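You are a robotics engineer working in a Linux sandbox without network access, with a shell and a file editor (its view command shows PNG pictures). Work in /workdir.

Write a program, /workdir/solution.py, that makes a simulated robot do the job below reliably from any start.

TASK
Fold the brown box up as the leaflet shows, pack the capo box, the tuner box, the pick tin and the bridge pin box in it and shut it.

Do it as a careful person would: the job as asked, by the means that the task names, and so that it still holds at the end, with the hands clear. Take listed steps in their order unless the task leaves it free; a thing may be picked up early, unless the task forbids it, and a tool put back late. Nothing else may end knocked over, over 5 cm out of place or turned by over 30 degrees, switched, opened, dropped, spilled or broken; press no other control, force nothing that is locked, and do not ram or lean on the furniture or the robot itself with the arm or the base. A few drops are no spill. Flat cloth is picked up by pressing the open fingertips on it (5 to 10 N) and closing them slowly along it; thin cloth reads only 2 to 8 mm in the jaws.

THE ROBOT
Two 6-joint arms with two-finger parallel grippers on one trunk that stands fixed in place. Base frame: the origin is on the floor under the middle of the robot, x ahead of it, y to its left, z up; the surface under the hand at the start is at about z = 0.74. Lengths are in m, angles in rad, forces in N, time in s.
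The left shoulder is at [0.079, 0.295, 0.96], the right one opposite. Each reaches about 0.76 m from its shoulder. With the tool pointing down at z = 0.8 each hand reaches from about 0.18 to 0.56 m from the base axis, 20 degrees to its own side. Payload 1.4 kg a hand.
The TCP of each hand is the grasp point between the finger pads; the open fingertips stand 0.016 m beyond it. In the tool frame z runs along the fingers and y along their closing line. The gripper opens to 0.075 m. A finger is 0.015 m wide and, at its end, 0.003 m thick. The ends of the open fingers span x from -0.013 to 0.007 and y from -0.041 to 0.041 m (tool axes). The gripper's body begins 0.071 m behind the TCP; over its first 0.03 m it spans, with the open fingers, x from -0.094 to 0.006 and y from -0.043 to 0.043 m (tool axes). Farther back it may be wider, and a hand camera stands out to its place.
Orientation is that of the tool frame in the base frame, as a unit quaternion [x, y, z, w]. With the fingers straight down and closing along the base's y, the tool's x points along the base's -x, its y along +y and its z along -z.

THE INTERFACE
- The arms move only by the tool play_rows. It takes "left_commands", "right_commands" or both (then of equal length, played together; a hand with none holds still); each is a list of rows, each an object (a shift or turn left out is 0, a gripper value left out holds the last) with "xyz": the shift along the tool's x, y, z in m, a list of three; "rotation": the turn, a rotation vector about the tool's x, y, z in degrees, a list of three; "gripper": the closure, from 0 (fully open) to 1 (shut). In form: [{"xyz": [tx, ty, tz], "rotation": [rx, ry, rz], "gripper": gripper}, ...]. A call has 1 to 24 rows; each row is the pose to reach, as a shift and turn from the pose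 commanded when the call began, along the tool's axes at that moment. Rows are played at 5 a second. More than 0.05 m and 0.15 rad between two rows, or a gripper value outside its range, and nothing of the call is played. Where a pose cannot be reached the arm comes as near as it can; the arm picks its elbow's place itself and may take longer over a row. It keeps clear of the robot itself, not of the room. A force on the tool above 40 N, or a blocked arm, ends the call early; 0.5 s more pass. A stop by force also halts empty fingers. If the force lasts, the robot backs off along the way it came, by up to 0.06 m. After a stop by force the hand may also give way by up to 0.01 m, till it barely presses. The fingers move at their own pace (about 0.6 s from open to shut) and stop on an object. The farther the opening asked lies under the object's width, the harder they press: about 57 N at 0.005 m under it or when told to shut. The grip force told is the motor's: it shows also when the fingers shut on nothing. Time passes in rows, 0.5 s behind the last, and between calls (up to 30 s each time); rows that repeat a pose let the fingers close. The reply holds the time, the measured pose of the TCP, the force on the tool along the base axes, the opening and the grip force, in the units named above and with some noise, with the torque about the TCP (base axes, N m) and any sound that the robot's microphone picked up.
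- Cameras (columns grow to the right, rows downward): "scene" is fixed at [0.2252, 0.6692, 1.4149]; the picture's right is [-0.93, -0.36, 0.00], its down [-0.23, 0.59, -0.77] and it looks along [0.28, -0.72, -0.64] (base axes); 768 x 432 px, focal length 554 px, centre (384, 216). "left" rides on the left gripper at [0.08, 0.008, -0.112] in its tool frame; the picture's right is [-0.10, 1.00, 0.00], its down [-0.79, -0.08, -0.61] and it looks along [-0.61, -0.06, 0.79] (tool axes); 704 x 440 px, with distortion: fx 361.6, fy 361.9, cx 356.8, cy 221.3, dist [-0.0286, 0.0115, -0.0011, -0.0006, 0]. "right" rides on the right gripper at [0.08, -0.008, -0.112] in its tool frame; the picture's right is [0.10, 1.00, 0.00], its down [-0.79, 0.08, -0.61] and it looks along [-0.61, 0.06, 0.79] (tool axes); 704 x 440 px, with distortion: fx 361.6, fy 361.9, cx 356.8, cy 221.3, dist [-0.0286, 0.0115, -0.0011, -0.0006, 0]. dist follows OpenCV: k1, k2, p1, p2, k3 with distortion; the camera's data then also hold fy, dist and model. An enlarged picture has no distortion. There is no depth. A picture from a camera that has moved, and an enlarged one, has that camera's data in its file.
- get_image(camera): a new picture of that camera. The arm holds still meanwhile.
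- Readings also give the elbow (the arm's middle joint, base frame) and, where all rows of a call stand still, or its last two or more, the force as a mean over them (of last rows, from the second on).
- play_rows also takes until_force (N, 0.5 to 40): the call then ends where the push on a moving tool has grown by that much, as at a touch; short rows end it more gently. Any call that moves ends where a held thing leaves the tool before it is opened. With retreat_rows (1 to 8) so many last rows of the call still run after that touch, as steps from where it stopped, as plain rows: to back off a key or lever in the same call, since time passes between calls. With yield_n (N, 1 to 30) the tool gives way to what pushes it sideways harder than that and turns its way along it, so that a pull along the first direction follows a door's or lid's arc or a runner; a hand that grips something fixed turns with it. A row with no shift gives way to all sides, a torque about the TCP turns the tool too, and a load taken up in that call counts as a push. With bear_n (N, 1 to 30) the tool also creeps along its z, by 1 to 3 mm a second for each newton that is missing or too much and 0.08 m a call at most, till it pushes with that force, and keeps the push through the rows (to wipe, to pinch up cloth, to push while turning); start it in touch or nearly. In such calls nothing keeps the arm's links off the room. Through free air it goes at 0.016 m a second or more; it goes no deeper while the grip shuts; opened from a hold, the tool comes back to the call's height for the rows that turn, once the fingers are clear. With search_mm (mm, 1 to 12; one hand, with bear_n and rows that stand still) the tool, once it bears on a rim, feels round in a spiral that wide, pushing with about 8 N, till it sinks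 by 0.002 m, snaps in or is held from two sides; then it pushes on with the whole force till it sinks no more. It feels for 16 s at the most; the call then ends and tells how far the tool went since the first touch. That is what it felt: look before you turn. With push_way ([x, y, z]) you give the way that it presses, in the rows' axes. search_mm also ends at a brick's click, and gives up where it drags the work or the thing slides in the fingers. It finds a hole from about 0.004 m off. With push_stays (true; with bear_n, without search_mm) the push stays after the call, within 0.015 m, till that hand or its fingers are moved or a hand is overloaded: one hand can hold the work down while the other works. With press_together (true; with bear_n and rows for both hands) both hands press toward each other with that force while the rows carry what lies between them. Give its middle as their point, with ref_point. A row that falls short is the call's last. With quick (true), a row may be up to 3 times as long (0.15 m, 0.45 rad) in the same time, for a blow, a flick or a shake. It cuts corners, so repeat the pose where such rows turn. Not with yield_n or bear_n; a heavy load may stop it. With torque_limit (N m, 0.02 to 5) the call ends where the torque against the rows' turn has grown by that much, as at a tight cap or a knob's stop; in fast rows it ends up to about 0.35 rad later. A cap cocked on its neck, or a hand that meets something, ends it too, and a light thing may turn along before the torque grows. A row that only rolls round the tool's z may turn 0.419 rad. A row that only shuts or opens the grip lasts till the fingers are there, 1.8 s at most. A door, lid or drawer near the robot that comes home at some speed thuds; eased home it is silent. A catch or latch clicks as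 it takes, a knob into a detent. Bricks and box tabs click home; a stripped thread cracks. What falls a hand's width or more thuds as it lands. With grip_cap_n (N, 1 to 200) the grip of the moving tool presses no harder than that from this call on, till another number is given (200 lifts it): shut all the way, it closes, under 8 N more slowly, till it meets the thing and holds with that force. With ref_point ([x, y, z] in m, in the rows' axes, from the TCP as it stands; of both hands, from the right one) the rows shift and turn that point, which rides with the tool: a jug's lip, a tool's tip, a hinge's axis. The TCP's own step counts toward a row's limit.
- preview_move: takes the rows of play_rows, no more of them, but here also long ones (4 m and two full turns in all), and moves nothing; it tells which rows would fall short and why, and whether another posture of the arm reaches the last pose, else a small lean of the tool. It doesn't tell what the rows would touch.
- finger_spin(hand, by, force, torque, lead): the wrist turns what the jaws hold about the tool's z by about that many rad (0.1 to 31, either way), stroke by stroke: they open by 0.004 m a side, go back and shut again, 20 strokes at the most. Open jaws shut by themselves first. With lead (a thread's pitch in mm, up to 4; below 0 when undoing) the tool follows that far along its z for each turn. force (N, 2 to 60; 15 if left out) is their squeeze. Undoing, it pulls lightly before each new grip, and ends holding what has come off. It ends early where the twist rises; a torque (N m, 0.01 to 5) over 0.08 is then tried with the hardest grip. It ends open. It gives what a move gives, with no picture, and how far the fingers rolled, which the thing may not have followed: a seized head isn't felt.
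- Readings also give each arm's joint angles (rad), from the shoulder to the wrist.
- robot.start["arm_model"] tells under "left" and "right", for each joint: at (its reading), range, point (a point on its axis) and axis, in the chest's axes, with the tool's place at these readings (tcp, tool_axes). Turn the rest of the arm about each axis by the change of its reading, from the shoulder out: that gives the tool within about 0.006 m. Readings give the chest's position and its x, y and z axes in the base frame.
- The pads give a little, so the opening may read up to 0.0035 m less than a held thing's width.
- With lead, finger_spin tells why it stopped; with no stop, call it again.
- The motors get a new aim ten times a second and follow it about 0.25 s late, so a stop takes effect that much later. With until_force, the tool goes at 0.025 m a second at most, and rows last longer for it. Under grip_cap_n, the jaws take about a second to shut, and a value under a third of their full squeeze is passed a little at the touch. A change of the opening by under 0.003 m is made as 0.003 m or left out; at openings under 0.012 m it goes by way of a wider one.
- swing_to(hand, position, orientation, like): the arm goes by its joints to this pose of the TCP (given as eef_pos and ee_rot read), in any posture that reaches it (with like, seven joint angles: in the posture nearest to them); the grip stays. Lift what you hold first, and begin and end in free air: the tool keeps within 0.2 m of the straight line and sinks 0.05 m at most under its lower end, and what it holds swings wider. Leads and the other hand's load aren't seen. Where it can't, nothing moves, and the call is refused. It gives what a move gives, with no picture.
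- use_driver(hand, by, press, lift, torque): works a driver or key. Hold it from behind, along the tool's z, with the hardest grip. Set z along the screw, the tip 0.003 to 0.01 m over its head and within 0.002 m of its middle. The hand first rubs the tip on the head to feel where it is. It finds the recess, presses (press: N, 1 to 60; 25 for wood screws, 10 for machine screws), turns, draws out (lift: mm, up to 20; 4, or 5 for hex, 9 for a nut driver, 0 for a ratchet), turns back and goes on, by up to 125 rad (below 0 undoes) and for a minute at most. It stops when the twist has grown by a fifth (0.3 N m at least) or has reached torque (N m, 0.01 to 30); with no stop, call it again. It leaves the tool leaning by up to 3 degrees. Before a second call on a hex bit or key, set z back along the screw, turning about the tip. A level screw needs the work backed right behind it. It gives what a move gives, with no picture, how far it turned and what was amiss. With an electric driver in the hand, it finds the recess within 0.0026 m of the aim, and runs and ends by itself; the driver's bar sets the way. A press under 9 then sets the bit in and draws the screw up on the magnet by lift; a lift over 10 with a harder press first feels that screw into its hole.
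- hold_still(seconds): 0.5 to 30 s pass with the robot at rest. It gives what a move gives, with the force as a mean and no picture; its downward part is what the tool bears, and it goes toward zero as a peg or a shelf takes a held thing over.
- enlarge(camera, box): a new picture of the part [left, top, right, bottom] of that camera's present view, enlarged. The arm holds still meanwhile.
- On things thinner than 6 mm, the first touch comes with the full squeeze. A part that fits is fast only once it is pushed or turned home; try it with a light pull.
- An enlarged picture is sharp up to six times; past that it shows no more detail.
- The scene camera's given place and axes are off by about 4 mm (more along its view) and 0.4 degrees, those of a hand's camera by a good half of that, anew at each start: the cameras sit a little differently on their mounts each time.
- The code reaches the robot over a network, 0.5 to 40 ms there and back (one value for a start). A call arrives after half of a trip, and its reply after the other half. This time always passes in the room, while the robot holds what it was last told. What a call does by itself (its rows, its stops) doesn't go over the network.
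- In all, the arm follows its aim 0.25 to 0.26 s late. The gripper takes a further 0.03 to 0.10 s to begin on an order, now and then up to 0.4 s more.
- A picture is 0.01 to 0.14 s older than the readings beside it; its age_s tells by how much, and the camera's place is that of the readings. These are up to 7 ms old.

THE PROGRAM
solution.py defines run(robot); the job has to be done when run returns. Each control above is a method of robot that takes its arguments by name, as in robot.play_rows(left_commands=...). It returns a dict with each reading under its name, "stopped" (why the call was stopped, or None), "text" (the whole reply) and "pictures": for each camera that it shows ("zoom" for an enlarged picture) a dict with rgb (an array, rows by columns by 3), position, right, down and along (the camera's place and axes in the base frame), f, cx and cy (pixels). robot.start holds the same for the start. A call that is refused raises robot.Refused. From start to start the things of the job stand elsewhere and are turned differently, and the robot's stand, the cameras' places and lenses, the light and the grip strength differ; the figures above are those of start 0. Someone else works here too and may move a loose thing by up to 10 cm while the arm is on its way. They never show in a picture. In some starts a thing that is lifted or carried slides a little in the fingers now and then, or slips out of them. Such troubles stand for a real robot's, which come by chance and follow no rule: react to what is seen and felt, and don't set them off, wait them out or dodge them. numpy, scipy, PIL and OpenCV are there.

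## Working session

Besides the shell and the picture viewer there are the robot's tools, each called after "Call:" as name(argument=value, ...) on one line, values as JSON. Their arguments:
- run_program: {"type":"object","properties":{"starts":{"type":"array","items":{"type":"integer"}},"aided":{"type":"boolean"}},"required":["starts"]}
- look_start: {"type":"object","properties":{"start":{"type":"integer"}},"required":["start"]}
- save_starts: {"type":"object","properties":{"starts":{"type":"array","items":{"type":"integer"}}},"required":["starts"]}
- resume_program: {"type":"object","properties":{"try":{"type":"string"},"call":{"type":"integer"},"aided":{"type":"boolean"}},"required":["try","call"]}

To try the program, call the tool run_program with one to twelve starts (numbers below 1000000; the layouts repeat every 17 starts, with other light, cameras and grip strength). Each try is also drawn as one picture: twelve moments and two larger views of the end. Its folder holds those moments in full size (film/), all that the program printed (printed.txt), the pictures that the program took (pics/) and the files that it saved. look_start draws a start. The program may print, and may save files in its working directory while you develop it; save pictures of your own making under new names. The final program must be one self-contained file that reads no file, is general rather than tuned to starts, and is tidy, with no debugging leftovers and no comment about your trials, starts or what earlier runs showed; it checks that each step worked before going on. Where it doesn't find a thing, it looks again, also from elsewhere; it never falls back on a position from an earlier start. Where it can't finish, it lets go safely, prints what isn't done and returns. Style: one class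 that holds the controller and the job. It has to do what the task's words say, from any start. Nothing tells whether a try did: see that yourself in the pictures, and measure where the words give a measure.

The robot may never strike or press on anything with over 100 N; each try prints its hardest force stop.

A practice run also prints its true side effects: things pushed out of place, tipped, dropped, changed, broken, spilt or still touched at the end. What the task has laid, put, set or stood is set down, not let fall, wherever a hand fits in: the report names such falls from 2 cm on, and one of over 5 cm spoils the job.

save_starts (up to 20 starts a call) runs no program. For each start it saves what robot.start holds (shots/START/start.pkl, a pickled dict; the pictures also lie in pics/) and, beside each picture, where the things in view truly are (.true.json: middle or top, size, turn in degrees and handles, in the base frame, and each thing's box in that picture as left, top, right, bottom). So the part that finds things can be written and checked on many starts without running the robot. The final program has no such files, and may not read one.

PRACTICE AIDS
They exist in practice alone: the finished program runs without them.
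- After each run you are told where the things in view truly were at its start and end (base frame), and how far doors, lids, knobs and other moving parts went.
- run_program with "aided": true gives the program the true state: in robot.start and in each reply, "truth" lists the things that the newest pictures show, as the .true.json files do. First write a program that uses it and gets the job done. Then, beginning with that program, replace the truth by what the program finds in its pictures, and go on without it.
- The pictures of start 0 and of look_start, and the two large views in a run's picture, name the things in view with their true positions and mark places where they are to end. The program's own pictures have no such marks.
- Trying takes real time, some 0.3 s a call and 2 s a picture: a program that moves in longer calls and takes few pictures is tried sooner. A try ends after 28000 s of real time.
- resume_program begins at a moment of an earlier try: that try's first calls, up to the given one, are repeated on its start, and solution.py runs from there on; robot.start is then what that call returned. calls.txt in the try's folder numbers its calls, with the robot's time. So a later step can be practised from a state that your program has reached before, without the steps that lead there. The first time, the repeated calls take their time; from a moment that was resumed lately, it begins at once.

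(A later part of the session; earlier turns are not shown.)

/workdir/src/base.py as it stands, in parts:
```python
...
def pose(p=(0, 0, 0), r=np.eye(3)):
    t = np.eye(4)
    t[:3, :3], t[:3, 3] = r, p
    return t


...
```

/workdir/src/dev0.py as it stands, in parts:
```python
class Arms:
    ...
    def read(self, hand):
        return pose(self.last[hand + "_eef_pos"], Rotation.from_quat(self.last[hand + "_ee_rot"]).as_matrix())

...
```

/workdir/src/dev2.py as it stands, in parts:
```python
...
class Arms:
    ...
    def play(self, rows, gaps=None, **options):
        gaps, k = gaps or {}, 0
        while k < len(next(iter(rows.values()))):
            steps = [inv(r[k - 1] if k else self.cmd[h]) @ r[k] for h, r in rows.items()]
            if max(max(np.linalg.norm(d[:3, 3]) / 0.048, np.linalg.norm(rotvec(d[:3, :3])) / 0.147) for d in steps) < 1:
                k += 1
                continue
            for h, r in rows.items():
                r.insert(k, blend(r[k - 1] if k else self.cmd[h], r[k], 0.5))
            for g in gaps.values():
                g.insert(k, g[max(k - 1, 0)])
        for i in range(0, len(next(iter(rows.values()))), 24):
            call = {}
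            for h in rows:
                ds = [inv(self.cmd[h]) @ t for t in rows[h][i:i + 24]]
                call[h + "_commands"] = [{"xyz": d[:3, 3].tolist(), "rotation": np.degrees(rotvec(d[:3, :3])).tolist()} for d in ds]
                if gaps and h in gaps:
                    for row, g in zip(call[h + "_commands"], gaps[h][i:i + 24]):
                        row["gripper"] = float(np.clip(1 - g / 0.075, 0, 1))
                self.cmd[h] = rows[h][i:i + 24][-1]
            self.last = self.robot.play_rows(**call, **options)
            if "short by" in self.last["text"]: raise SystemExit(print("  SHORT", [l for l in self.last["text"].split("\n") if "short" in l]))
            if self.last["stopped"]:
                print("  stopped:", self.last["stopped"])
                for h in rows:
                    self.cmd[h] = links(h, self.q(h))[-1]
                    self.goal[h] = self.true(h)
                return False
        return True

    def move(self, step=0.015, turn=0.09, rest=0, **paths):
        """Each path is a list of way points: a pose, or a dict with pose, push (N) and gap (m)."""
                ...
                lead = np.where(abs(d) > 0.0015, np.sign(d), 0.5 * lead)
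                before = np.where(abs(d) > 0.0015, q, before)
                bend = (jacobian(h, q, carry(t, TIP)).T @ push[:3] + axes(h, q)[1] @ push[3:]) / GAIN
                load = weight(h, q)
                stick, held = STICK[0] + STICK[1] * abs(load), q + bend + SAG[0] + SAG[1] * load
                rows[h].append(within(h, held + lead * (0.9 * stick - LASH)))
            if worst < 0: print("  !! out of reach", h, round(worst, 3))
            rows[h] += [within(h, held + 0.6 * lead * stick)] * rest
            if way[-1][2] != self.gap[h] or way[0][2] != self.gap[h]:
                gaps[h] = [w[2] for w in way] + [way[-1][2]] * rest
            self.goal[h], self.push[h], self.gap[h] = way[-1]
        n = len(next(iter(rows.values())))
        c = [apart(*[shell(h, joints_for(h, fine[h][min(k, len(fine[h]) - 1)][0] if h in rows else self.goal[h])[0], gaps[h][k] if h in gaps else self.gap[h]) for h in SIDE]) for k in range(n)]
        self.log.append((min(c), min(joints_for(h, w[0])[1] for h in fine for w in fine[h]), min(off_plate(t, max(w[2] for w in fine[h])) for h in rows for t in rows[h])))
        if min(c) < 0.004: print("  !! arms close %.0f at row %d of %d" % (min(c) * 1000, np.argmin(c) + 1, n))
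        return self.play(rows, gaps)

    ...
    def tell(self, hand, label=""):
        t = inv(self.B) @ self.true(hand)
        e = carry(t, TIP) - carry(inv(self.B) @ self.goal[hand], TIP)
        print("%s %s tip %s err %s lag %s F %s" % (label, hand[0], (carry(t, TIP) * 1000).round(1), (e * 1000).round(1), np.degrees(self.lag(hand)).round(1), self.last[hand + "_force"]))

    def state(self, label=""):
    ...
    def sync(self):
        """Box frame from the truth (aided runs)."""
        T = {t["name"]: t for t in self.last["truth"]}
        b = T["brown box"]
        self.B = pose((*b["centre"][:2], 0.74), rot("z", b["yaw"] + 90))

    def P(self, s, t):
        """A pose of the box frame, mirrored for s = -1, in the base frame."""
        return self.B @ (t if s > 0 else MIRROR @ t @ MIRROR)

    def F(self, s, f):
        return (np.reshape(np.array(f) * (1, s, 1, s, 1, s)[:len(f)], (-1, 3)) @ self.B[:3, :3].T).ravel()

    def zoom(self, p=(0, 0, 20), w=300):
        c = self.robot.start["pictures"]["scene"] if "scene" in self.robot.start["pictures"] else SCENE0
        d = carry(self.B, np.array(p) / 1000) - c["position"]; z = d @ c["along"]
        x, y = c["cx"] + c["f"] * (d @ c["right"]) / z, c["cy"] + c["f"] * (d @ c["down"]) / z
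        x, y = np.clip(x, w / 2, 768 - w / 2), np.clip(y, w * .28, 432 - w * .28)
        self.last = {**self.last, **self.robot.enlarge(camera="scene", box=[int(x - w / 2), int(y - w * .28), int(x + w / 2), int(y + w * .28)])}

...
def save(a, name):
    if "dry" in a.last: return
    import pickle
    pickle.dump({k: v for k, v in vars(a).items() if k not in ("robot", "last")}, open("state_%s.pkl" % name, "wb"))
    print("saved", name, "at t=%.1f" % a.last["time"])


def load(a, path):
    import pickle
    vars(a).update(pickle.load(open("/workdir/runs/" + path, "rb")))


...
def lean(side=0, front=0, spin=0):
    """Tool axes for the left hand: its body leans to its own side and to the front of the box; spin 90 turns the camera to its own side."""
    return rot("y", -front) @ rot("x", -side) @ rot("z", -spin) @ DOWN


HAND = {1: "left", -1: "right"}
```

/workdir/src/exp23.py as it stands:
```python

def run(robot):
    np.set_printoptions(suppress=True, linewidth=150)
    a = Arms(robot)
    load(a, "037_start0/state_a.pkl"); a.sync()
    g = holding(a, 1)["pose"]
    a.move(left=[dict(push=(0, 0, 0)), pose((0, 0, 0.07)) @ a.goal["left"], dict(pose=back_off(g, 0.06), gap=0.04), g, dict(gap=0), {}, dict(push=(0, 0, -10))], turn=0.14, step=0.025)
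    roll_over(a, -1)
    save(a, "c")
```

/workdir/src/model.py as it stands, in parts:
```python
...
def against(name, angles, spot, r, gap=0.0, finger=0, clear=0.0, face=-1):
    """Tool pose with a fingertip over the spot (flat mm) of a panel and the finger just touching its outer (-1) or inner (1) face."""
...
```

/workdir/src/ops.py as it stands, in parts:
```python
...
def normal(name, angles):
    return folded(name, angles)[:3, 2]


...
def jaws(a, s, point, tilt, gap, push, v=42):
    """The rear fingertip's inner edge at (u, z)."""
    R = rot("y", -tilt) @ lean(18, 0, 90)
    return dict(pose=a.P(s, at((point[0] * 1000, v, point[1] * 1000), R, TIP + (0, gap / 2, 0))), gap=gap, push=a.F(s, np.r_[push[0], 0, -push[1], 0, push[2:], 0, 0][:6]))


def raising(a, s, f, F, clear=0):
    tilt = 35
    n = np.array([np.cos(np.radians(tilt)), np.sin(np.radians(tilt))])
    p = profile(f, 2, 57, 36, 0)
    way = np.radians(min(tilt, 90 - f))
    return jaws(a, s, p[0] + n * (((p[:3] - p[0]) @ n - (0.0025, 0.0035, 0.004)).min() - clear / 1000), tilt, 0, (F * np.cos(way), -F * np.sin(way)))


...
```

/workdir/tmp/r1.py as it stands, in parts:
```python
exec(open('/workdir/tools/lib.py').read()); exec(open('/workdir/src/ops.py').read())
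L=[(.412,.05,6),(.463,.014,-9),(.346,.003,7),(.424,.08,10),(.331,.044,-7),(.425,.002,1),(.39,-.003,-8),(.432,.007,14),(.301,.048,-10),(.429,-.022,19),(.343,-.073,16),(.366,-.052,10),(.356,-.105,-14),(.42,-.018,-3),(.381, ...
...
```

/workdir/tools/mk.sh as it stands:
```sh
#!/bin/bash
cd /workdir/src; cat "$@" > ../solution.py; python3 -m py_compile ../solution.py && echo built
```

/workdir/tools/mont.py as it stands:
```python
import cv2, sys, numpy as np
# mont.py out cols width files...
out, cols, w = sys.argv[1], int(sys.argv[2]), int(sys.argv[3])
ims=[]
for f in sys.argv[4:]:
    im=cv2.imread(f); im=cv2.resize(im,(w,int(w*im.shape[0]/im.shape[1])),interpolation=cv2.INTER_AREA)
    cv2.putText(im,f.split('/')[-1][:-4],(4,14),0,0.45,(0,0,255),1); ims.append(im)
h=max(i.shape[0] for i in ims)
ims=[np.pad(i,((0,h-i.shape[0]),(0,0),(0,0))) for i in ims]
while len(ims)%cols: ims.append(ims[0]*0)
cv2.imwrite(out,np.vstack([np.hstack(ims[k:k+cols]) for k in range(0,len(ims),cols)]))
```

Call:
resume_program(try="037_start0", call=54, aided=true)

```text
start 0: the program ran to its end; ended at 162 s after 12 calls; force stops 3, the hardest at 40 N; side effects: spares box front is still touched; spares box roll is still touched; spares box inner is still touched; picture: runs/042_start0/film.png
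truly, at the start (base frame, m): brown box middle [0.412, 0.05, 0.741], turned -84.0 degrees; capo box middle [0.492, 0.26, 0.749], turned -39.0 degrees; brown box inside top [0.414, 0.05, 0.743], turned -84.0 degrees; tuner box middle [0.325, -0.184, 0.749], turned -121.0 degrees; pick tin middle [0.646, 0.278, 0.748], turned -124.0 degrees; bridge pin box middle [0.654, -0.116, 0.748], turned 15.0 degrees; brown box left front ear middle [0.306, 0.148, 0.741], turned to -0.0 degrees (shut 90.0, open 0.0); brown box left side middle [0.4, 0.159, 0.741], turned to 0.0 degrees (shut 90.0, open 0.0); brown box left back ear middle [0.491, 0.169, 0.741], turned to 0.0 degrees (shut 90.0, open 0.0); brown box front wall middle [0.321, 0.04, 0.741], turned to -0.0 degrees (shut 90.0, open 0.0); patch lead middle [0.353, -0.4, 0.743]; power lead middle [0.353, -0.488, 0.743]; brown box wall top middle [0.295, 0.037, 0.741], turned to -0.0 degrees (shut 90.0, open 0.0); brown box inner wall middle [0.27, 0.034, 0.741], turned to 0.0 degrees (shut 90.0, open 0.0); power lead middle [0.353, -0.312, 0.743]; brown box back wall middle [0.503, 0.06, 0.741], turned to -0.0 degrees (shut 90.0, open 0.0)
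truly, at the end (base frame, m): brown box middle [0.469, 0.035, 0.741], turned -86.0 degrees; capo box middle [0.492, 0.26, 0.749], turned -39.0 degrees; brown box inside top [0.471, 0.035, 0.743], turned -86.0 degrees; tuner box middle [0.325, -0.184, 0.749], turned -121.0 degrees; pick tin middle [0.646, 0.278, 0.748], turned -124.0 degrees; bridge pin box middle [0.654, -0.116, 0.748], turned 15.0 degrees; brown box inner wall middle [0.356, 0.027, 0.787], turned to 60.0 degrees (shut 90.0, open 0.0); brown box wall top middle [0.357, 0.027, 0.763], turned to 8.6 degrees (shut 90.0, open 0.0); brown box right front ear middle [0.399, -0.037, 0.771], turned to 72.6 degrees (shut 90.0, open 0.0); brown box front wall middle [0.38, 0.029, 0.751], turned to 25.6 degrees (shut 90.0, open 0.0); brown box left side middle [0.462, 0.133, 0.761], turned to 57.9 degrees (shut 90.0, open 0.0); brown box right side middle [0.475, -0.058, 0.763], turned to 73.3 degrees (shut 90.0, open 0.0); brown box left back ear middle [0.535, 0.117, 0.774], turned to 75.9 degrees (shut 90.0, open 0.0); brown box right back ear middle [0.541, -0.029, 0.77], turned to 85.6 degrees (shut 90.0, open 0.0); brown box back wall middle [0.56, 0.041, 0.748], turned to 16.5 degrees (shut 90.0, open 0.0); brown box left lid wing middle [0.638, 0.146, 0.772], turned to 0.3 degrees (shut 90.0, open 0.0)
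truly, parts that move: brown box left front ear turns from 90 (shut) to 0 (open) degrees: -0 at the start, -0 to 76.2 on the way, 75.6 at the end; brown box left side turns from 90 (shut) to 0 (open) degrees: 0 at the start, 0 to 74.1 on the way, 57.9 at the end; brown box left back ear turns from 90 (shut) to 0 (open) degrees: 0 at the start, 0 to 76 on the way, 75.9 at the end; brown box front wall turns from 90 (shut) to 0 (open) degrees: -0 at the start, -0 to 25.6 on the way, 25.6 at the end; brown box wall top turns from 90 (shut) to 0 (open) degrees: -0 at the start, -0 to 8.6 on the way, 8.6 at the end; brown box inner wall turns from 90 (shut) to 0 (open) degrees: 0 at the start, 0 to 61.1 on the way, 60 at the end; brown box back wall turns from 90 (shut) to 0 (open) degrees: -0 at the start, -0 to 18.6 on the way, 16.5 at the end; brown box right front ear turns from 90 (shut) to 0 (open) degrees: 73.1 at the start, 72.6 to 73.1 on the way, 72.6 at the end
  stopped: stopped in row 20 (left hand): the force on the tool passed its limit at 40 N (the readings are from after the stop); the commanded pose is now the measured one
  stopped: stopped in row 9 (right hand): the force on the tool passed its limit at 40 N (the readings are from after the stop); the commanded pose is now the measured one
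ready t=149 box [0.417, 0.041, 0.741] -86.0 tilt 0 bw=18 fw=22 iw=57 lbe=76 lfe=76 ls=71 rfe=73 rs=73 wt=1
  stopped: stopped in row 5 (left hand): the force on the tool passed its limit at 40 N (the readings are from after the stop); the commanded pose is now the measured one
raised t=151 box [0.429, 0.035, 0.747] -76.0 tilt 4 bw=15 fw=21 iw=56 lbe=76 lfe=76 ls=58 rfe=73 rs=73 wt=1
 r tip [-117.3  -46.8   11. ] err [0. 0. 0.] lag [ 0. -0.  0. -0.  0.  0.] F [1.4, 0.8, -0.9]
 l tip [  4.6 122.7   2.2] err [0. 0. 0.] lag [ 0.  0.  0. -0.  0.  0.] F [-0.6, 1.4, 4.4]
back t=153 box [0.444, 0.039, 0.741] -76.0 tilt 0 bw=17 fw=21 iw=56 lbe=76 lfe=76 ls=58 rfe=73 rs=73 wt=1
roll 52 61 t=155 box [0.444, 0.039, 0.741] -76.0 tilt 0 bw=17 fw=21 iw=56 lbe=76 lfe=76 ls=58 rfe=73 rs=73 wt=1
    gap 0.0385 0.1 []
roll 70 74 t=156 box [0.444, 0.039, 0.741] -76.0 tilt 0 bw=17 fw=21 iw=56 lbe=76 lfe=76 ls=58 rfe=73 rs=73 wt=1
    gap 0.0416 0.0 []
roll 86 84 t=157 box [0.444, 0.039, 0.741] -76.0 tilt 0 bw=17 fw=21 iw=56 lbe=76 lfe=76 ls=58 rbe=86 rfe=73 rs=73 wt=1
    gap 0.0416 0.0 []
roll 88 108 t=159 box [0.444, 0.039, 0.741] -76.0 tilt 0 bw=17 fw=21 iw=56 lbe=76 lfe=76 ls=58 rfe=73 rs=73 wt=1
    gap 0.0416 0.0 []
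saved b at t=158.6
roll 89 132 t=160 box [0.444, 0.039, 0.742] -76.0 tilt 0 bw=17 fw=8 iw=56 lbe=76 lfe=76 ls=58 rfe=73 rs=73 wt=1
    gap 0.0307 0.0 []
roll 90 155 t=161 box [0.452, 0.041, 0.741] -77.0 tilt 0 bw=17 fw=16 iw=61 lbe=76 lfe=76 ls=58 rbe=86 rfe=73 rs=73 wt=2
    gap 0.0208 0.3 []
  !! arms close 3 at row 2 of 4
roll 90 175 t=162 box [0.469, 0.035, 0.741] -86.0 tilt 0 bw=16 fw=26 iw=60 lbe=76 lfe=76 ls=58 rbe=86 rfe=73 rs=73 wt=9
    gap 0.0107 8.8 []
saved c at t=162.4
```

```bash
cd /workdir; ls runs/042_start0/film; tail -14 runs/042_start0/calls.txt | head -5; python3 tools/mont.py tmp/m.png 2 700 $(ls runs/042_start0/film/*.png | head -7 | tail -4)
```

```text
00_140s.png
01_140s.png
02_149s.png
03_149s.png
04_149s.png
05_149s.png
06_157s.png
07_157s.png
08_157s.png
09_157s.png
10_162s.png
11_162s.png
53 139.7 s play_rows
54 142.4 s play_rows
55 146.9 s play_rows
56 149.3 s play_rows
57 150.8 s play_rows
```

View /workdir/tmp/m.png

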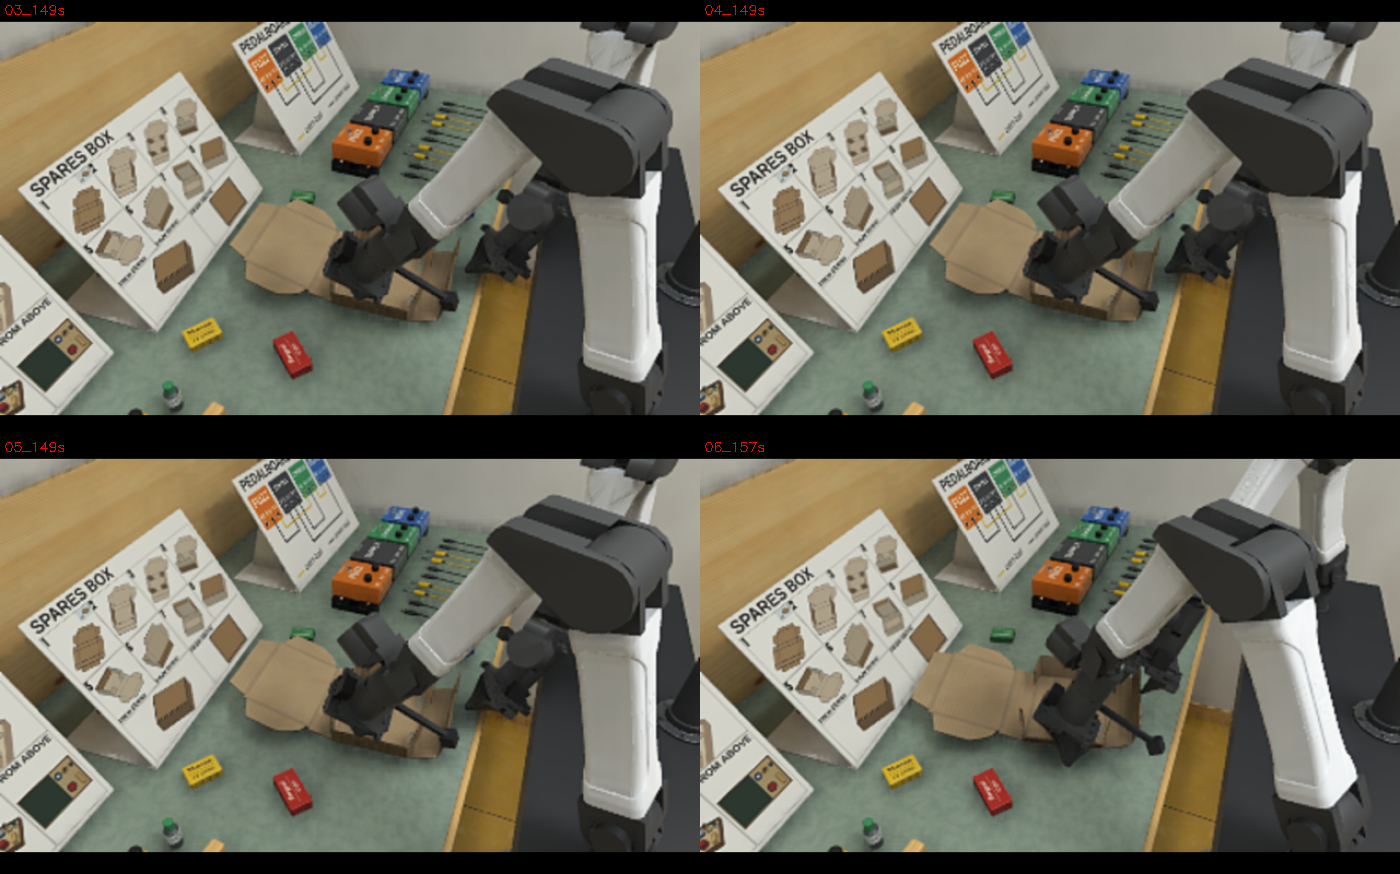

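```bash
cd /workdir; python3 - <<'E'
s=open('src/dev2.py').read()
s=s.replace("if way[-1][2] != self.gap[h] or way[0][2] != self.gap[h]:","if any(abs(w[2] - self.gap[h]) > 1e-6 for w in way):")
s=s.replace('''                print("  stopped:", self.last["stopped"])
''','''                print("  stopped:", self.last["stopped"])
                if not options: raise SystemExit
''')
open('src/dev2.py','w').write(s)
s=open('src/ops.py').read()
s=s.replace('''    return jaws(a, s, p[0] + n * (((p[:3] - p[0]) @ n - (0.0025, 0.0035, 0.004)).min() - clear / 1000), tilt, 0, (F * np.cos(way), -F * np.sin(way)))''',
'''    tip = p[0] + n * (((p[:3] - p[0]) @ n - (0.0025, 0.0035, 0.004)).min() - clear / 1000)
    tip += max(0, 0.008 - tip[1]) * np.array([-n[1] / n[0], 1])
    return jaws(a, s, tip, tilt, 0, (F * np.cos(way), -F * np.sin(way)))''')
open('src/ops.py','w').write(s)
E
tools/mk.sh base.py model.py dev2.py ops.py exp23.py; python3 tools/dryall.py 0 | head -3
```

```text
built
                  0 |    0
ready            74 |    5 |   -6  t=11
raised           36 |   64 |   21  t=14
```

Call:
resume_program(try="037_start0", call=54, aided=true)

```text
start 0: the program ran to its end; ended at 166 s after 13 calls; force stops 0; side effects: spares box roll is still touched; spares box inner is still touched; spares box left side is still touched; picture: runs/043_start0/film.png
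truly, at the start (base frame, m): brown box middle [0.412, 0.05, 0.741], turned -84.0 degrees; capo box middle [0.492, 0.26, 0.749], turned -39.0 degrees; brown box inside top [0.414, 0.05, 0.743], turned -84.0 degrees; tuner box middle [0.325, -0.184, 0.749], turned -121.0 degrees; pick tin middle [0.646, 0.278, 0.748], turned -124.0 degrees; bridge pin box middle [0.654, -0.116, 0.748], turned 15.0 degrees; brown box left front ear middle [0.306, 0.148, 0.741], turned to -0.0 degrees (shut 90.0, open 0.0); brown box left side middle [0.4, 0.159, 0.741], turned to 0.0 degrees (shut 90.0, open 0.0); brown box left back ear middle [0.491, 0.169, 0.741], turned to 0.0 degrees (shut 90.0, open 0.0); brown box front wall middle [0.321, 0.04, 0.741], turned to -0.0 degrees (shut 90.0, open 0.0); patch lead middle [0.353, -0.4, 0.743]; power lead middle [0.353, -0.488, 0.743]; brown box wall top middle [0.295, 0.037, 0.741], turned to -0.0 degrees (shut 90.0, open 0.0); brown box inner wall middle [0.27, 0.034, 0.741], turned to 0.0 degrees (shut 90.0, open 0.0); power lead middle [0.353, -0.312, 0.743]; brown box back wall middle [0.503, 0.06, 0.741], turned to -0.0 degrees (shut 90.0, open 0.0)
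truly, at the end (base frame, m): brown box middle [0.419, 0.042, 0.741], turned -82.0 degrees; capo box middle [0.492, 0.26, 0.749], turned -39.0 degrees; brown box inside top [0.42, 0.042, 0.743], turned -82.0 degrees; tuner box middle [0.325, -0.184, 0.749], turned -121.0 degrees; pick tin middle [0.646, 0.278, 0.748], turned -124.0 degrees; bridge pin box middle [0.654, -0.116, 0.748], turned 15.0 degrees; brown box left side middle [0.407, 0.127, 0.764], turned to 90.7 degrees (shut 90.0, open 0.0); brown box wall top middle [0.352, 0.032, 0.79], turned to 8.8 degrees (shut 90.0, open 0.0); brown box inner wall middle [0.375, 0.036, 0.791], turned to 84.3 degrees (shut 90.0, open 0.0); brown box right front ear middle [0.377, -0.031, 0.768], turned to 120.1 degrees (shut 90.0, open 0.0); brown box left back ear middle [0.481, 0.113, 0.763], turned to 75.5 degrees (shut 90.0, open 0.0); brown box front wall middle [0.351, 0.032, 0.764], turned to 91.9 degrees (shut 90.0, open 0.0); brown box left front ear middle [0.361, 0.097, 0.764], turned to 123.6 degrees (shut 90.0, open 0.0); brown box right side middle [0.431, -0.048, 0.764], turned to 79.4 degrees (shut 90.0, open 0.0); brown box back wall middle [0.509, 0.055, 0.744], turned to 7.4 degrees (shut 90.0, open 0.0); brown box right back ear middle [0.495, -0.014, 0.768], turned to 85.7 degrees (shut 90.0, open 0.0)
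truly, parts that move: brown box left front ear turns from 90 (shut) to 0 (open) degrees: -0 at the start, -0 to 123.7 on the way, 123.6 at the end; brown box left side turns from 90 (shut) to 0 (open) degrees: 0 at the start, 0 to 91.3 on the way, 90.7 at the end; brown box left back ear turns from 90 (shut) to 0 (open) degrees: 0 at the start, 0 to 76 on the way, 75.5 at the end; brown box front wall turns from 90 (shut) to 0 (open) degrees: -0 at the start, -0 to 91.9 on the way, 91.9 at the end; brown box wall top turns from 90 (shut) to 0 (open) degrees: -0 at the start, -0 to 8.8 on the way, 8.8 at the end; brown box inner wall turns from 90 (shut) to 0 (open) degrees: 0 at the start, 0 to 84.3 on the way, 84.3 at the end; brown box back wall turns from 90 (shut) to 0 (open) degrees: -0 at the start, -0 to 18.6 on the way, 7.4 at the end; brown box right front ear turns from 90 (shut) to 0 (open) degrees: 73.1 at the start, 73.1 to 120.1 on the way, 120.1 at the end
ready t=151 box [0.412, 0.046, 0.741] -84.0 tilt 0 bw=18 fw=22 iw=57 lbe=76 lfe=76 ls=76 rfe=73 rs=73 wt=1
raised t=154 box [0.419, 0.043, 0.743] -81.0 tilt 1 bw=5 fw=88 iw=55 lbe=75 lfe=90 ls=91 rbe=86 rfe=93 rs=69
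 r tip [-62.4 -45.4  42.3] err [10.1 -3.4  6.3] lag [-0.8 -0.  -1.8 -4.   2.1 -1.7] F [-4.8, -2.4, -0.2]
 l tip [30.5 81.3 20.2] err [-11.5  -4.1  -3.2] lag [ 1.4  3.9  1.9  5.6 -5.5 -1.7] F [1.3, 3.0, 11.2]
back t=156 box [0.419, 0.042, 0.741] -81.0 tilt 0 bw=6 fw=43 iw=55 lbe=75 lfe=88 ls=91 rbe=86 rfe=73
roll 52 61 t=158 box [0.419, 0.042, 0.741] -82.0 tilt 0 bw=6 fw=45 iw=57 lbe=75 lfe=88 ls=91 rfe=73 rs=69 wt=1
    gap 0.0385 0.0 []
roll 70 74 t=159 box [0.418, 0.042, 0.741] -82.0 tilt 0 bw=6 fw=64 iw=69 lbe=75 lfe=88 ls=91 rfe=78 rs=68 wt=3
    gap 0.0413 0.0 []
roll 86 84 t=160 box [0.418, 0.042, 0.741] -82.0 tilt 0 bw=6 fw=79 iw=78 lbe=75 lfe=89 ls=91 rbe=86 rfe=96 rs=68 wt=5
    gap 0.0416 0.1 []
roll 88 108 t=162 box [0.418, 0.042, 0.741] -82.0 tilt 0 bw=6 fw=91 iw=77 lbe=75 lfe=91 ls=91 rbe=86 rfe=114 rs=72 wt=6
    gap 0.0416 1.3 []
saved b at t=161.7
roll 89 132 t=163 box [0.418, 0.042, 0.741] -82.0 tilt 0 bw=7 fw=92 iw=79 lbe=75 lfe=112 ls=91 rbe=86 rfe=116 rs=73 wt=6
    gap 0.032 6.7 []
roll 90 155 t=164 box [0.418, 0.042, 0.741] -82.0 tilt 0 bw=8 fw=92 iw=84 lbe=75 lfe=118 ls=91 rbe=86 rfe=119 rs=78 wt=8
    gap 0.0226 11.5 []
  !! arms close 3 at row 2 of 4
roll 90 175 t=166 box [0.419, 0.042, 0.741] -82.0 tilt 0 bw=7 fw=92 iw=84 lbe=76 lfe=124 ls=91 rbe=86 rfe=120 rs=79 wt=9
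    gap 0.0125 16.0 []
saved c at t=166.0
```

```bash
cd /workdir; cat runs/035_start0/printed.txt | grep -v tip | cut -c1-150; cat runs/035_start0/calls.txt | tr '\n' ';' | sed 's/ s play_rows//g'; echo; head -9 runs/036_start0/printed.txt | cut -c1-150; grep -v tip runs/029_start0/printed.txt | cut -c1-150 | head -12
```

```text
seesaw top t=12 box [0.414, 0.028, 0.799] -83.0 tilt 42 bw=12 fw=3 ls=11 rs=41
seesaw back t=14 box [0.413, 0.043, 0.773] -84.0 tilt 22 bw=5 fw=3 ls=4 rs=22
seesaw t=16 box [0.413, 0.049, 0.751] -84.0 tilt 6 fw=2 ls=1 rs=6
held t=29 box [0.412, 0.049, 0.741] -84.0 tilt 0 fw=1 ls=17 rs=12
top t=34 box [0.412, 0.049, 0.741] -84.0 tilt 0 lbe=-7 lfe=-7 ls=138 rs=13
top 150 t=35 box [0.412, 0.049, 0.741] -84.0 tilt 0 lbe=-18 lfe=-18 ls=143 rs=13
top 156 t=36 box [0.412, 0.049, 0.741] -84.0 tilt 0 lbe=-35 lfe=-35 ls=149 rs=13
off t=40 box [0.412, 0.049, 0.741] -84.0 tilt 0 lbe=-22 lfe=-22 ls=84 rs=13
under t=49 box [0.412, 0.049, 0.741] -84.0 tilt 0 lbe=-22 lfe=-22 ls=84 rs=18
top t=53 box [0.412, 0.049, 0.741] -84.0 tilt 0 lbe=-22 lfe=-22 ls=84 rbe=-7 rfe=-8 rs=139
top 150 t=54 box [0.412, 0.049, 0.741] -84.0 tilt 0 lbe=-22 lfe=-22 ls=84 rbe=-21 rfe=-21 rs=144
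top 156 t=56 box [0.412, 0.049, 0.741] -84.0 tilt 0 lbe=-22 lfe=-22 ls=84 rbe=-44 rfe=-44 rs=152
top 162 t=57 box [0.412, 0.049, 0.741] -84.0 tilt 0 lbe=-22 lfe=-22 ls=84 rbe=-78 rfe=-78 rs=161
top 168 t=58 box [0.412, 0.049, 0.741] -84.0 tilt 0 lbe=-22 lfe=-22 ls=84 rbe=-79 rfe=-79 rs=161
off t=63 box [0.412, 0.049, 0.741] -84.0 tilt 0 lbe=-22 lfe=-22 ls=84 rbe=-42 rfe=-42 rs=93
saved a at t=62.9
1 1.4 s swing_to;2 2.3 s swing_to;3 3.6;4 7.0;5 8.3;6 11.9;7 14.0;8 15.9;9 18.9;10 24.3;11 29.2;12 33.5;13 34.8;14 36.3;15 40.1;16 43.6;17 45.8;18 48.7;19 52.9;20 54.2;21 55.7;22 57.0;23 58.4;24 62.9;
bear t=68 box [0.412, 0.049, 0.741] -84.0 tilt 0 lbe=-22 lfe=-22 ls=84 rbe=93 rlw=1 rs=92
  back t=70 box [0.412, 0.049, 0.741] -84.0 tilt 0 lbe=-22 lfe=-22 ls=84 rbe=46 rlw=1 rs=92
fear t=76 box [0.412, 0.049, 0.741] -84.0 tilt 0 lbe=-22 lfe=-22 ls=84 rbe=46 rfe=94 rs=92
  back t=78 box [0.412, 0.049, 0.741] -84.0 tilt 0 lbe=-22 lfe=-22 ls=84 rbe=46 rfe=46 rs=91
bear t=92 box [0.412, 0.049, 0.741] -84.0 tilt 0 lbe=107 ls=92 rbe=46 rfe=46 rs=91
  back t=94 box [0.412, 0.049, 0.741] -84.0 tilt 0 lbe=53 ls=85 rbe=46 rfe=46 rs=91
fear t=99 box [0.412, 0.049, 0.741] -84.0 tilt 0 lbe=53 lfe=106 ls=92 rbe=46 rfe=46 rs=91
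  back t=101 box [0.412, 0.049, 0.741] -84.0 tilt 0 lbe=53 lfe=53 ls=84 rbe=46 rfe=46 rs=91
grip t=110 box [0.412, 0.049, 0.742] -84.0 tilt 0 lbe=53 lfe=53 ls=84 rbe=46 rs=91
bear t=95 box [0.412, 0.049, 0.741] -84.0 tilt 0 lbe=150 ls=86 rbe=86 rfe=73 rs=73
  back t=97 box [0.412, 0.049, 0.741] -84.0 tilt 0 lbe=77 ls=74 rbe=86 rfe=73 rs=73
fear t=102 box [0.412, 0.049, 0.741] -84.0 tilt 0 lbe=77 lfe=148 ls=76 rbe=86 rfe=73 rs=73
  back t=104 box [0.412, 0.049, 0.741] -84.0 tilt 0 lbe=77 lfe=76 ls=71 rbe=86 rfe=73 rs=73
saved a at t=107.3
grip t=112 box [0.412, 0.048, 0.742] -85.0 tilt 0 lbe=77 lfe=76 ls=76 rbe=86
0.0021
pitched back t=116 box [0.427, 0.049, 0.783] -84.0 tilt 37 bw=37 lbe=76 lfe=76 ls=76 rbe=86 rfe=73 rs=73
level t=120 box [0.404, 0.048, 0.744] -85.0 tilt 2 bw=12 lbe=76 lfe=76 ls=76 rbe=86
placed t=122 box [0.395, 0.023, 0.742] -89.0 tilt 0 bw=12 lbe=76 lfe=76 ls=76 rbe=86 rs=72
grip t=126 box [0.394, 0.021, 0.742] -90.0 tilt 0 bw=11 lbe=76 lfe=76 ls=76 rbe=86 rfe=73 rs=72
0.0021
```

```bash
cd /workdir; cat > src/exp24.py <<'E'

def ear2(a, s, name, x, F=0, side=86, clear=0.0, up=0):
    spin = np.interp(x, (0, 90, 150), (0, 50, 60) if name == "bear" else (105, 75, 60))
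    ang = {"side": side, name: x}
    t = against(name, ang, (105 * (1 if name == "bear" else -1), 112), lean(*((6, 14) if name == "bear" else (6, 10)), spin), clear=clear)
    return dict(pose=pose((0, 0, up)) @ a.P(s, t), push=a.F(s, F * normal(name, ang)), gap=0)


def run(robot):
    np.set_printoptions(suppress=True, linewidth=150)
    a = Arms(robot)
    load(a, "035_start0/state_a.pkl"); a.sync()
    s = -1; me = HAND[s]
    e = lambda *p, **k: ear2(a, s, *p, **k)
    for name in ("fear", "bear"):
        a.move(**{me: [e(name, -50, clear=10, up=0.045), e(name, -50, clear=8)]}, turn=0.14, step=0.03)
        for xs in ((-30, -5, 20, 45), (65, 85), (105, 125), (145, 165)):
            a.move(**{me: [e(name, x, np.interp(x, (-30, 20, 60, 160), (0.5, 1.5, 1.2, 2))) for x in xs]}, turn=0.14, rest=1); a.state(name + " %d" % xs[-1]); a.tell(me)
            if xs[-1] == 125: a.zoom((0, -60, 30), 170)
        a.move(**{me: [e(name, x) for x in (120, 95, 70)] + [e(name, 65, up=0.045)]}, turn=0.14, step=0.03); a.state("  back")
    save(a, "a")
E
tools/mk.sh base.py model.py dev2.py ops.py exp24.py; python3 tools/dryall.py 0 5
```

```text
built
                  0    5 |    0    5
fear 45         209  249 |   38   38 |   62   71  t=6
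fear 85         189  233 |   64   75 |  100  107  t=8
fear 125        190  236 |   52   64 |  123  121  t=9
fear 165        213  263 |   50   61 |  131  129  t=10
  back          189  232 |   53   64 |  100  106  t=12
bear 45         200  245 |   -0   10 |  116  113  t=17
bear 85         255  308 |    0   11 |  211  213  t=19
bear 125        237  292 |   11   22 |  194  193  t=20
bear 165        236  290 |   22   33 |  184  181  t=21
  back          238  292 |   -3    8 |  189  189  t=23
```

```bash
cd /workdir; sed -i 's/(6, 14) if/(8, 19) if/' src/exp24.py; tools/mk.sh base.py model.py dev2.py ops.py exp24.py
```

```text
built
```

Call:
resume_program(try="035_start0", call=24, aided=true)

```text
start 0: the program ran to its end; ended at 87 s after 14 calls; force stops 0; side effects: spares box is still touched; picture: runs/044_start0/film.png
truly, at the start (base frame, m): brown box middle [0.412, 0.05, 0.741], turned -84.0 degrees; capo box middle [0.492, 0.26, 0.749], turned -39.0 degrees; brown box inside top [0.414, 0.05, 0.743], turned -84.0 degrees; tuner box middle [0.325, -0.184, 0.749], turned -121.0 degrees; pick tin middle [0.646, 0.278, 0.748], turned -124.0 degrees; bridge pin box middle [0.654, -0.116, 0.748], turned 15.0 degrees; brown box left front ear middle [0.306, 0.148, 0.741], turned to -0.0 degrees (shut 90.0, open 0.0); brown box left side middle [0.4, 0.159, 0.741], turned to 0.0 degrees (shut 90.0, open 0.0); brown box left back ear middle [0.491, 0.169, 0.741], turned to 0.0 degrees (shut 90.0, open 0.0); brown box front wall middle [0.321, 0.04, 0.741], turned to -0.0 degrees (shut 90.0, open 0.0); patch lead middle [0.353, -0.4, 0.743]; power lead middle [0.353, -0.488, 0.743]; brown box wall top middle [0.295, 0.037, 0.741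], turned to -0.0 degrees (shut 90.0, open 0.0); brown box inner wall middle [0.27, 0.034, 0.741], turned to 0.0 degrees (shut 90.0, open 0.0); power lead middle [0.353, -0.312, 0.743]; brown box back wall middle [0.503, 0.06, 0.741], turned to -0.0 degrees (shut 90.0, open 0.0)
truly, at the end (base frame, m): brown box middle [0.412, 0.049, 0.741], turned -84.0 degrees; capo box middle [0.492, 0.26, 0.749], turned -39.0 degrees; brown box inside top [0.414, 0.049, 0.743], turned -84.0 degrees; tuner box middle [0.325, -0.184, 0.749], turned -121.0 degrees; pick tin middle [0.646, 0.278, 0.748], turned -124.0 degrees; bridge pin box middle [0.654, -0.116, 0.748], turned 15.0 degrees; brown box left side middle [0.402, 0.137, 0.764], turned to 84.4 degrees (shut 90.0, open 0.0); brown box right back ear middle [0.485, -0.01, 0.769], turned to 88.8 degrees (shut 90.0, open 0.0); brown box front wall middle [0.321, 0.039, 0.741], turned to 0.0 degrees (shut 90.0, open 0.0); brown box back wall middle [0.503, 0.059, 0.741], turned to 0.1 degrees (shut 90.0, open 0.0); brown box left back ear middle [0.49, 0.157, 0.763], turned to -22.2 degrees (shut 90.0, open 0.0); brown box left front ear middle [0.31, 0.138, 0.763], turned to -22.2 degrees (shut 90.0, open 0.0); brown box right front ear middle [0.353, -0.021, 0.77], turned to 88.3 degrees (shut 90.0, open 0.0); brown box right side middle [0.422, -0.042, 0.764], turned to 77.6 degrees (shut 90.0, open 0.0); brown box wall top middle [0.295, 0.036, 0.742], turned to 0.1 degrees (shut 90.0, open 0.0); brown box right lid wing middle [0.603, -0.029, 0.742], turned to 1.4 degrees (shut 90.0, open 0.0)
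truly, parts that move: brown box left front ear turns from 90 (shut) to 0 (open) degrees: -0 at the start, -22.2 to -0 on the way, -22.2 at the end; brown box left side turns from 90 (shut) to 0 (open) degrees: 0 at the start, 0 to 84.4 on the way, 84.4 at the end; brown box left back ear turns from 90 (shut) to 0 (open) degrees: 0 at the start, -22.2 to 0 on the way, -22.2 at the end; brown box front wall turns from 90 (shut) to 0 (open) degrees: -0 at the start, -0 to 0.1 on the way, 0 at the end; brown box wall top turns from 90 (shut) to 0 (open) degrees: -0 at the start, -0 to 0.1 on the way, 0.1 at the end; brown box inner wall turns from 90 (shut) to 0 (open) degrees: 0 at the start, 0 to 0 on the way, -0 at the end; brown box back wall turns from 90 (shut) to 0 (open) degrees: -0 at the start, -0 to 0.1 on the way, 0.1 at the end; brown box right side turns from 90 (shut) to 0 (open) degrees: 92.7 at the start, 77.6 to 92.8 on the way, 77.6 at the end
fear 45 t=69 box [0.412, 0.049, 0.741] -84.0 tilt 0 lbe=-22 lfe=-22 ls=84 rbe=-42 rfe=44 rs=93
 r tip [-97.7 -67.9  30.5] err [4.7 1.6 2.3] lag [ 0.3  0.8 -1.3 -0.4  0.2  0.8] F [-2.6, -4.3, 0.5]
fear 85 t=71 box [0.412, 0.049, 0.741] -84.0 tilt 0 lbe=-22 lfe=-22 ls=84 rbe=-42 rfe=81 rs=92
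 r tip [-76.4 -52.1  32.3] err [-0.2 -2.3  2.7] lag [-0.2  0.8 -0.9 -1.9  0.1  0.6] F [-2.1, -2.7, 1.5]
fear 125 t=72 box [0.412, 0.049, 0.741] -84.0 tilt 0 lbe=-22 lfe=-22 ls=84 rbe=-42 rfe=134 rs=91
 r tip [-46.1 -58.   31.3] err [ 1.3 -4.7  2. ] lag [-0.4  1.1 -1.4 -0.1  0.1  0.4] F [-4.2, -2.8, 0.4]
fear 165 t=73 box [0.412, 0.049, 0.741] -84.0 tilt 0 lbe=-22 lfe=-22 ls=84 rbe=-42 rfe=172 rs=82
 r tip [-29.4 -77.6  28.9] err [ 0.5 -7.5  0.8] lag [-0.3  1.1 -1.1  0.4  0.2  0. ] F [-2.8, -1.6, 0.8]
  back t=75 box [0.412, 0.049, 0.741] -84.0 tilt 0 lbe=-22 lfe=-22 ls=84 rbe=-42 rfe=88 rs=82
bear 45 t=81 box [0.412, 0.049, 0.741] -84.0 tilt 0 lbe=-22 lfe=-22 ls=84 rbe=44 rfe=88 rlw=1 rs=92
 r tip [ 99.8 -62.7  29.7] err [-1.4  5.6  1.4] lag [ 0.3  1.  -0.8  1.4 -0.1 -0.8] F [-3.3, -2.3, 0.5]
bear 85 t=82 box [0.412, 0.049, 0.741] -84.0 tilt 0 lbe=-22 lfe=-22 ls=84 rbe=85 rfe=88 rlw=1 rs=92
 r tip [ 82.4 -50.9  30.6] err [-0.1 -0.5  1.1] lag [ 0.4 -0.9  1.   0.6 -0.3 -0.6] F [4.3, 3.7, 0.5]
bear 125 t=84 box [0.412, 0.049, 0.741] -84.0 tilt 0 lbe=-22 lfe=-22 ls=84 rbe=145 rfe=88 rs=92
 r tip [ 48.  -56.4  25.7] err [-4.8 -6.9 -3.9] lag [ 0.2 -1.1  0.9  0.4 -0.2 -0.5] F [4.2, 2.3, -0.3]
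bear 165 t=85 box [0.412, 0.049, 0.741] -84.0 tilt 0 lbe=-22 lfe=-22 ls=84 rbe=172 rfe=88 rs=78
 r tip [ 23.4 -76.1  23.6] err [-6.8 -7.1 -4.6] lag [-0.4 -1.1  0.7 -0.1  0.4 -0.5] F [2.7, 2.6, -0.9]
  back t=87 box [0.412, 0.049, 0.741] -84.0 tilt 0 lbe=-22 lfe=-22 ls=84 rbe=89 rfe=88 rlw=1 rs=78
saved a at t=87.1
```

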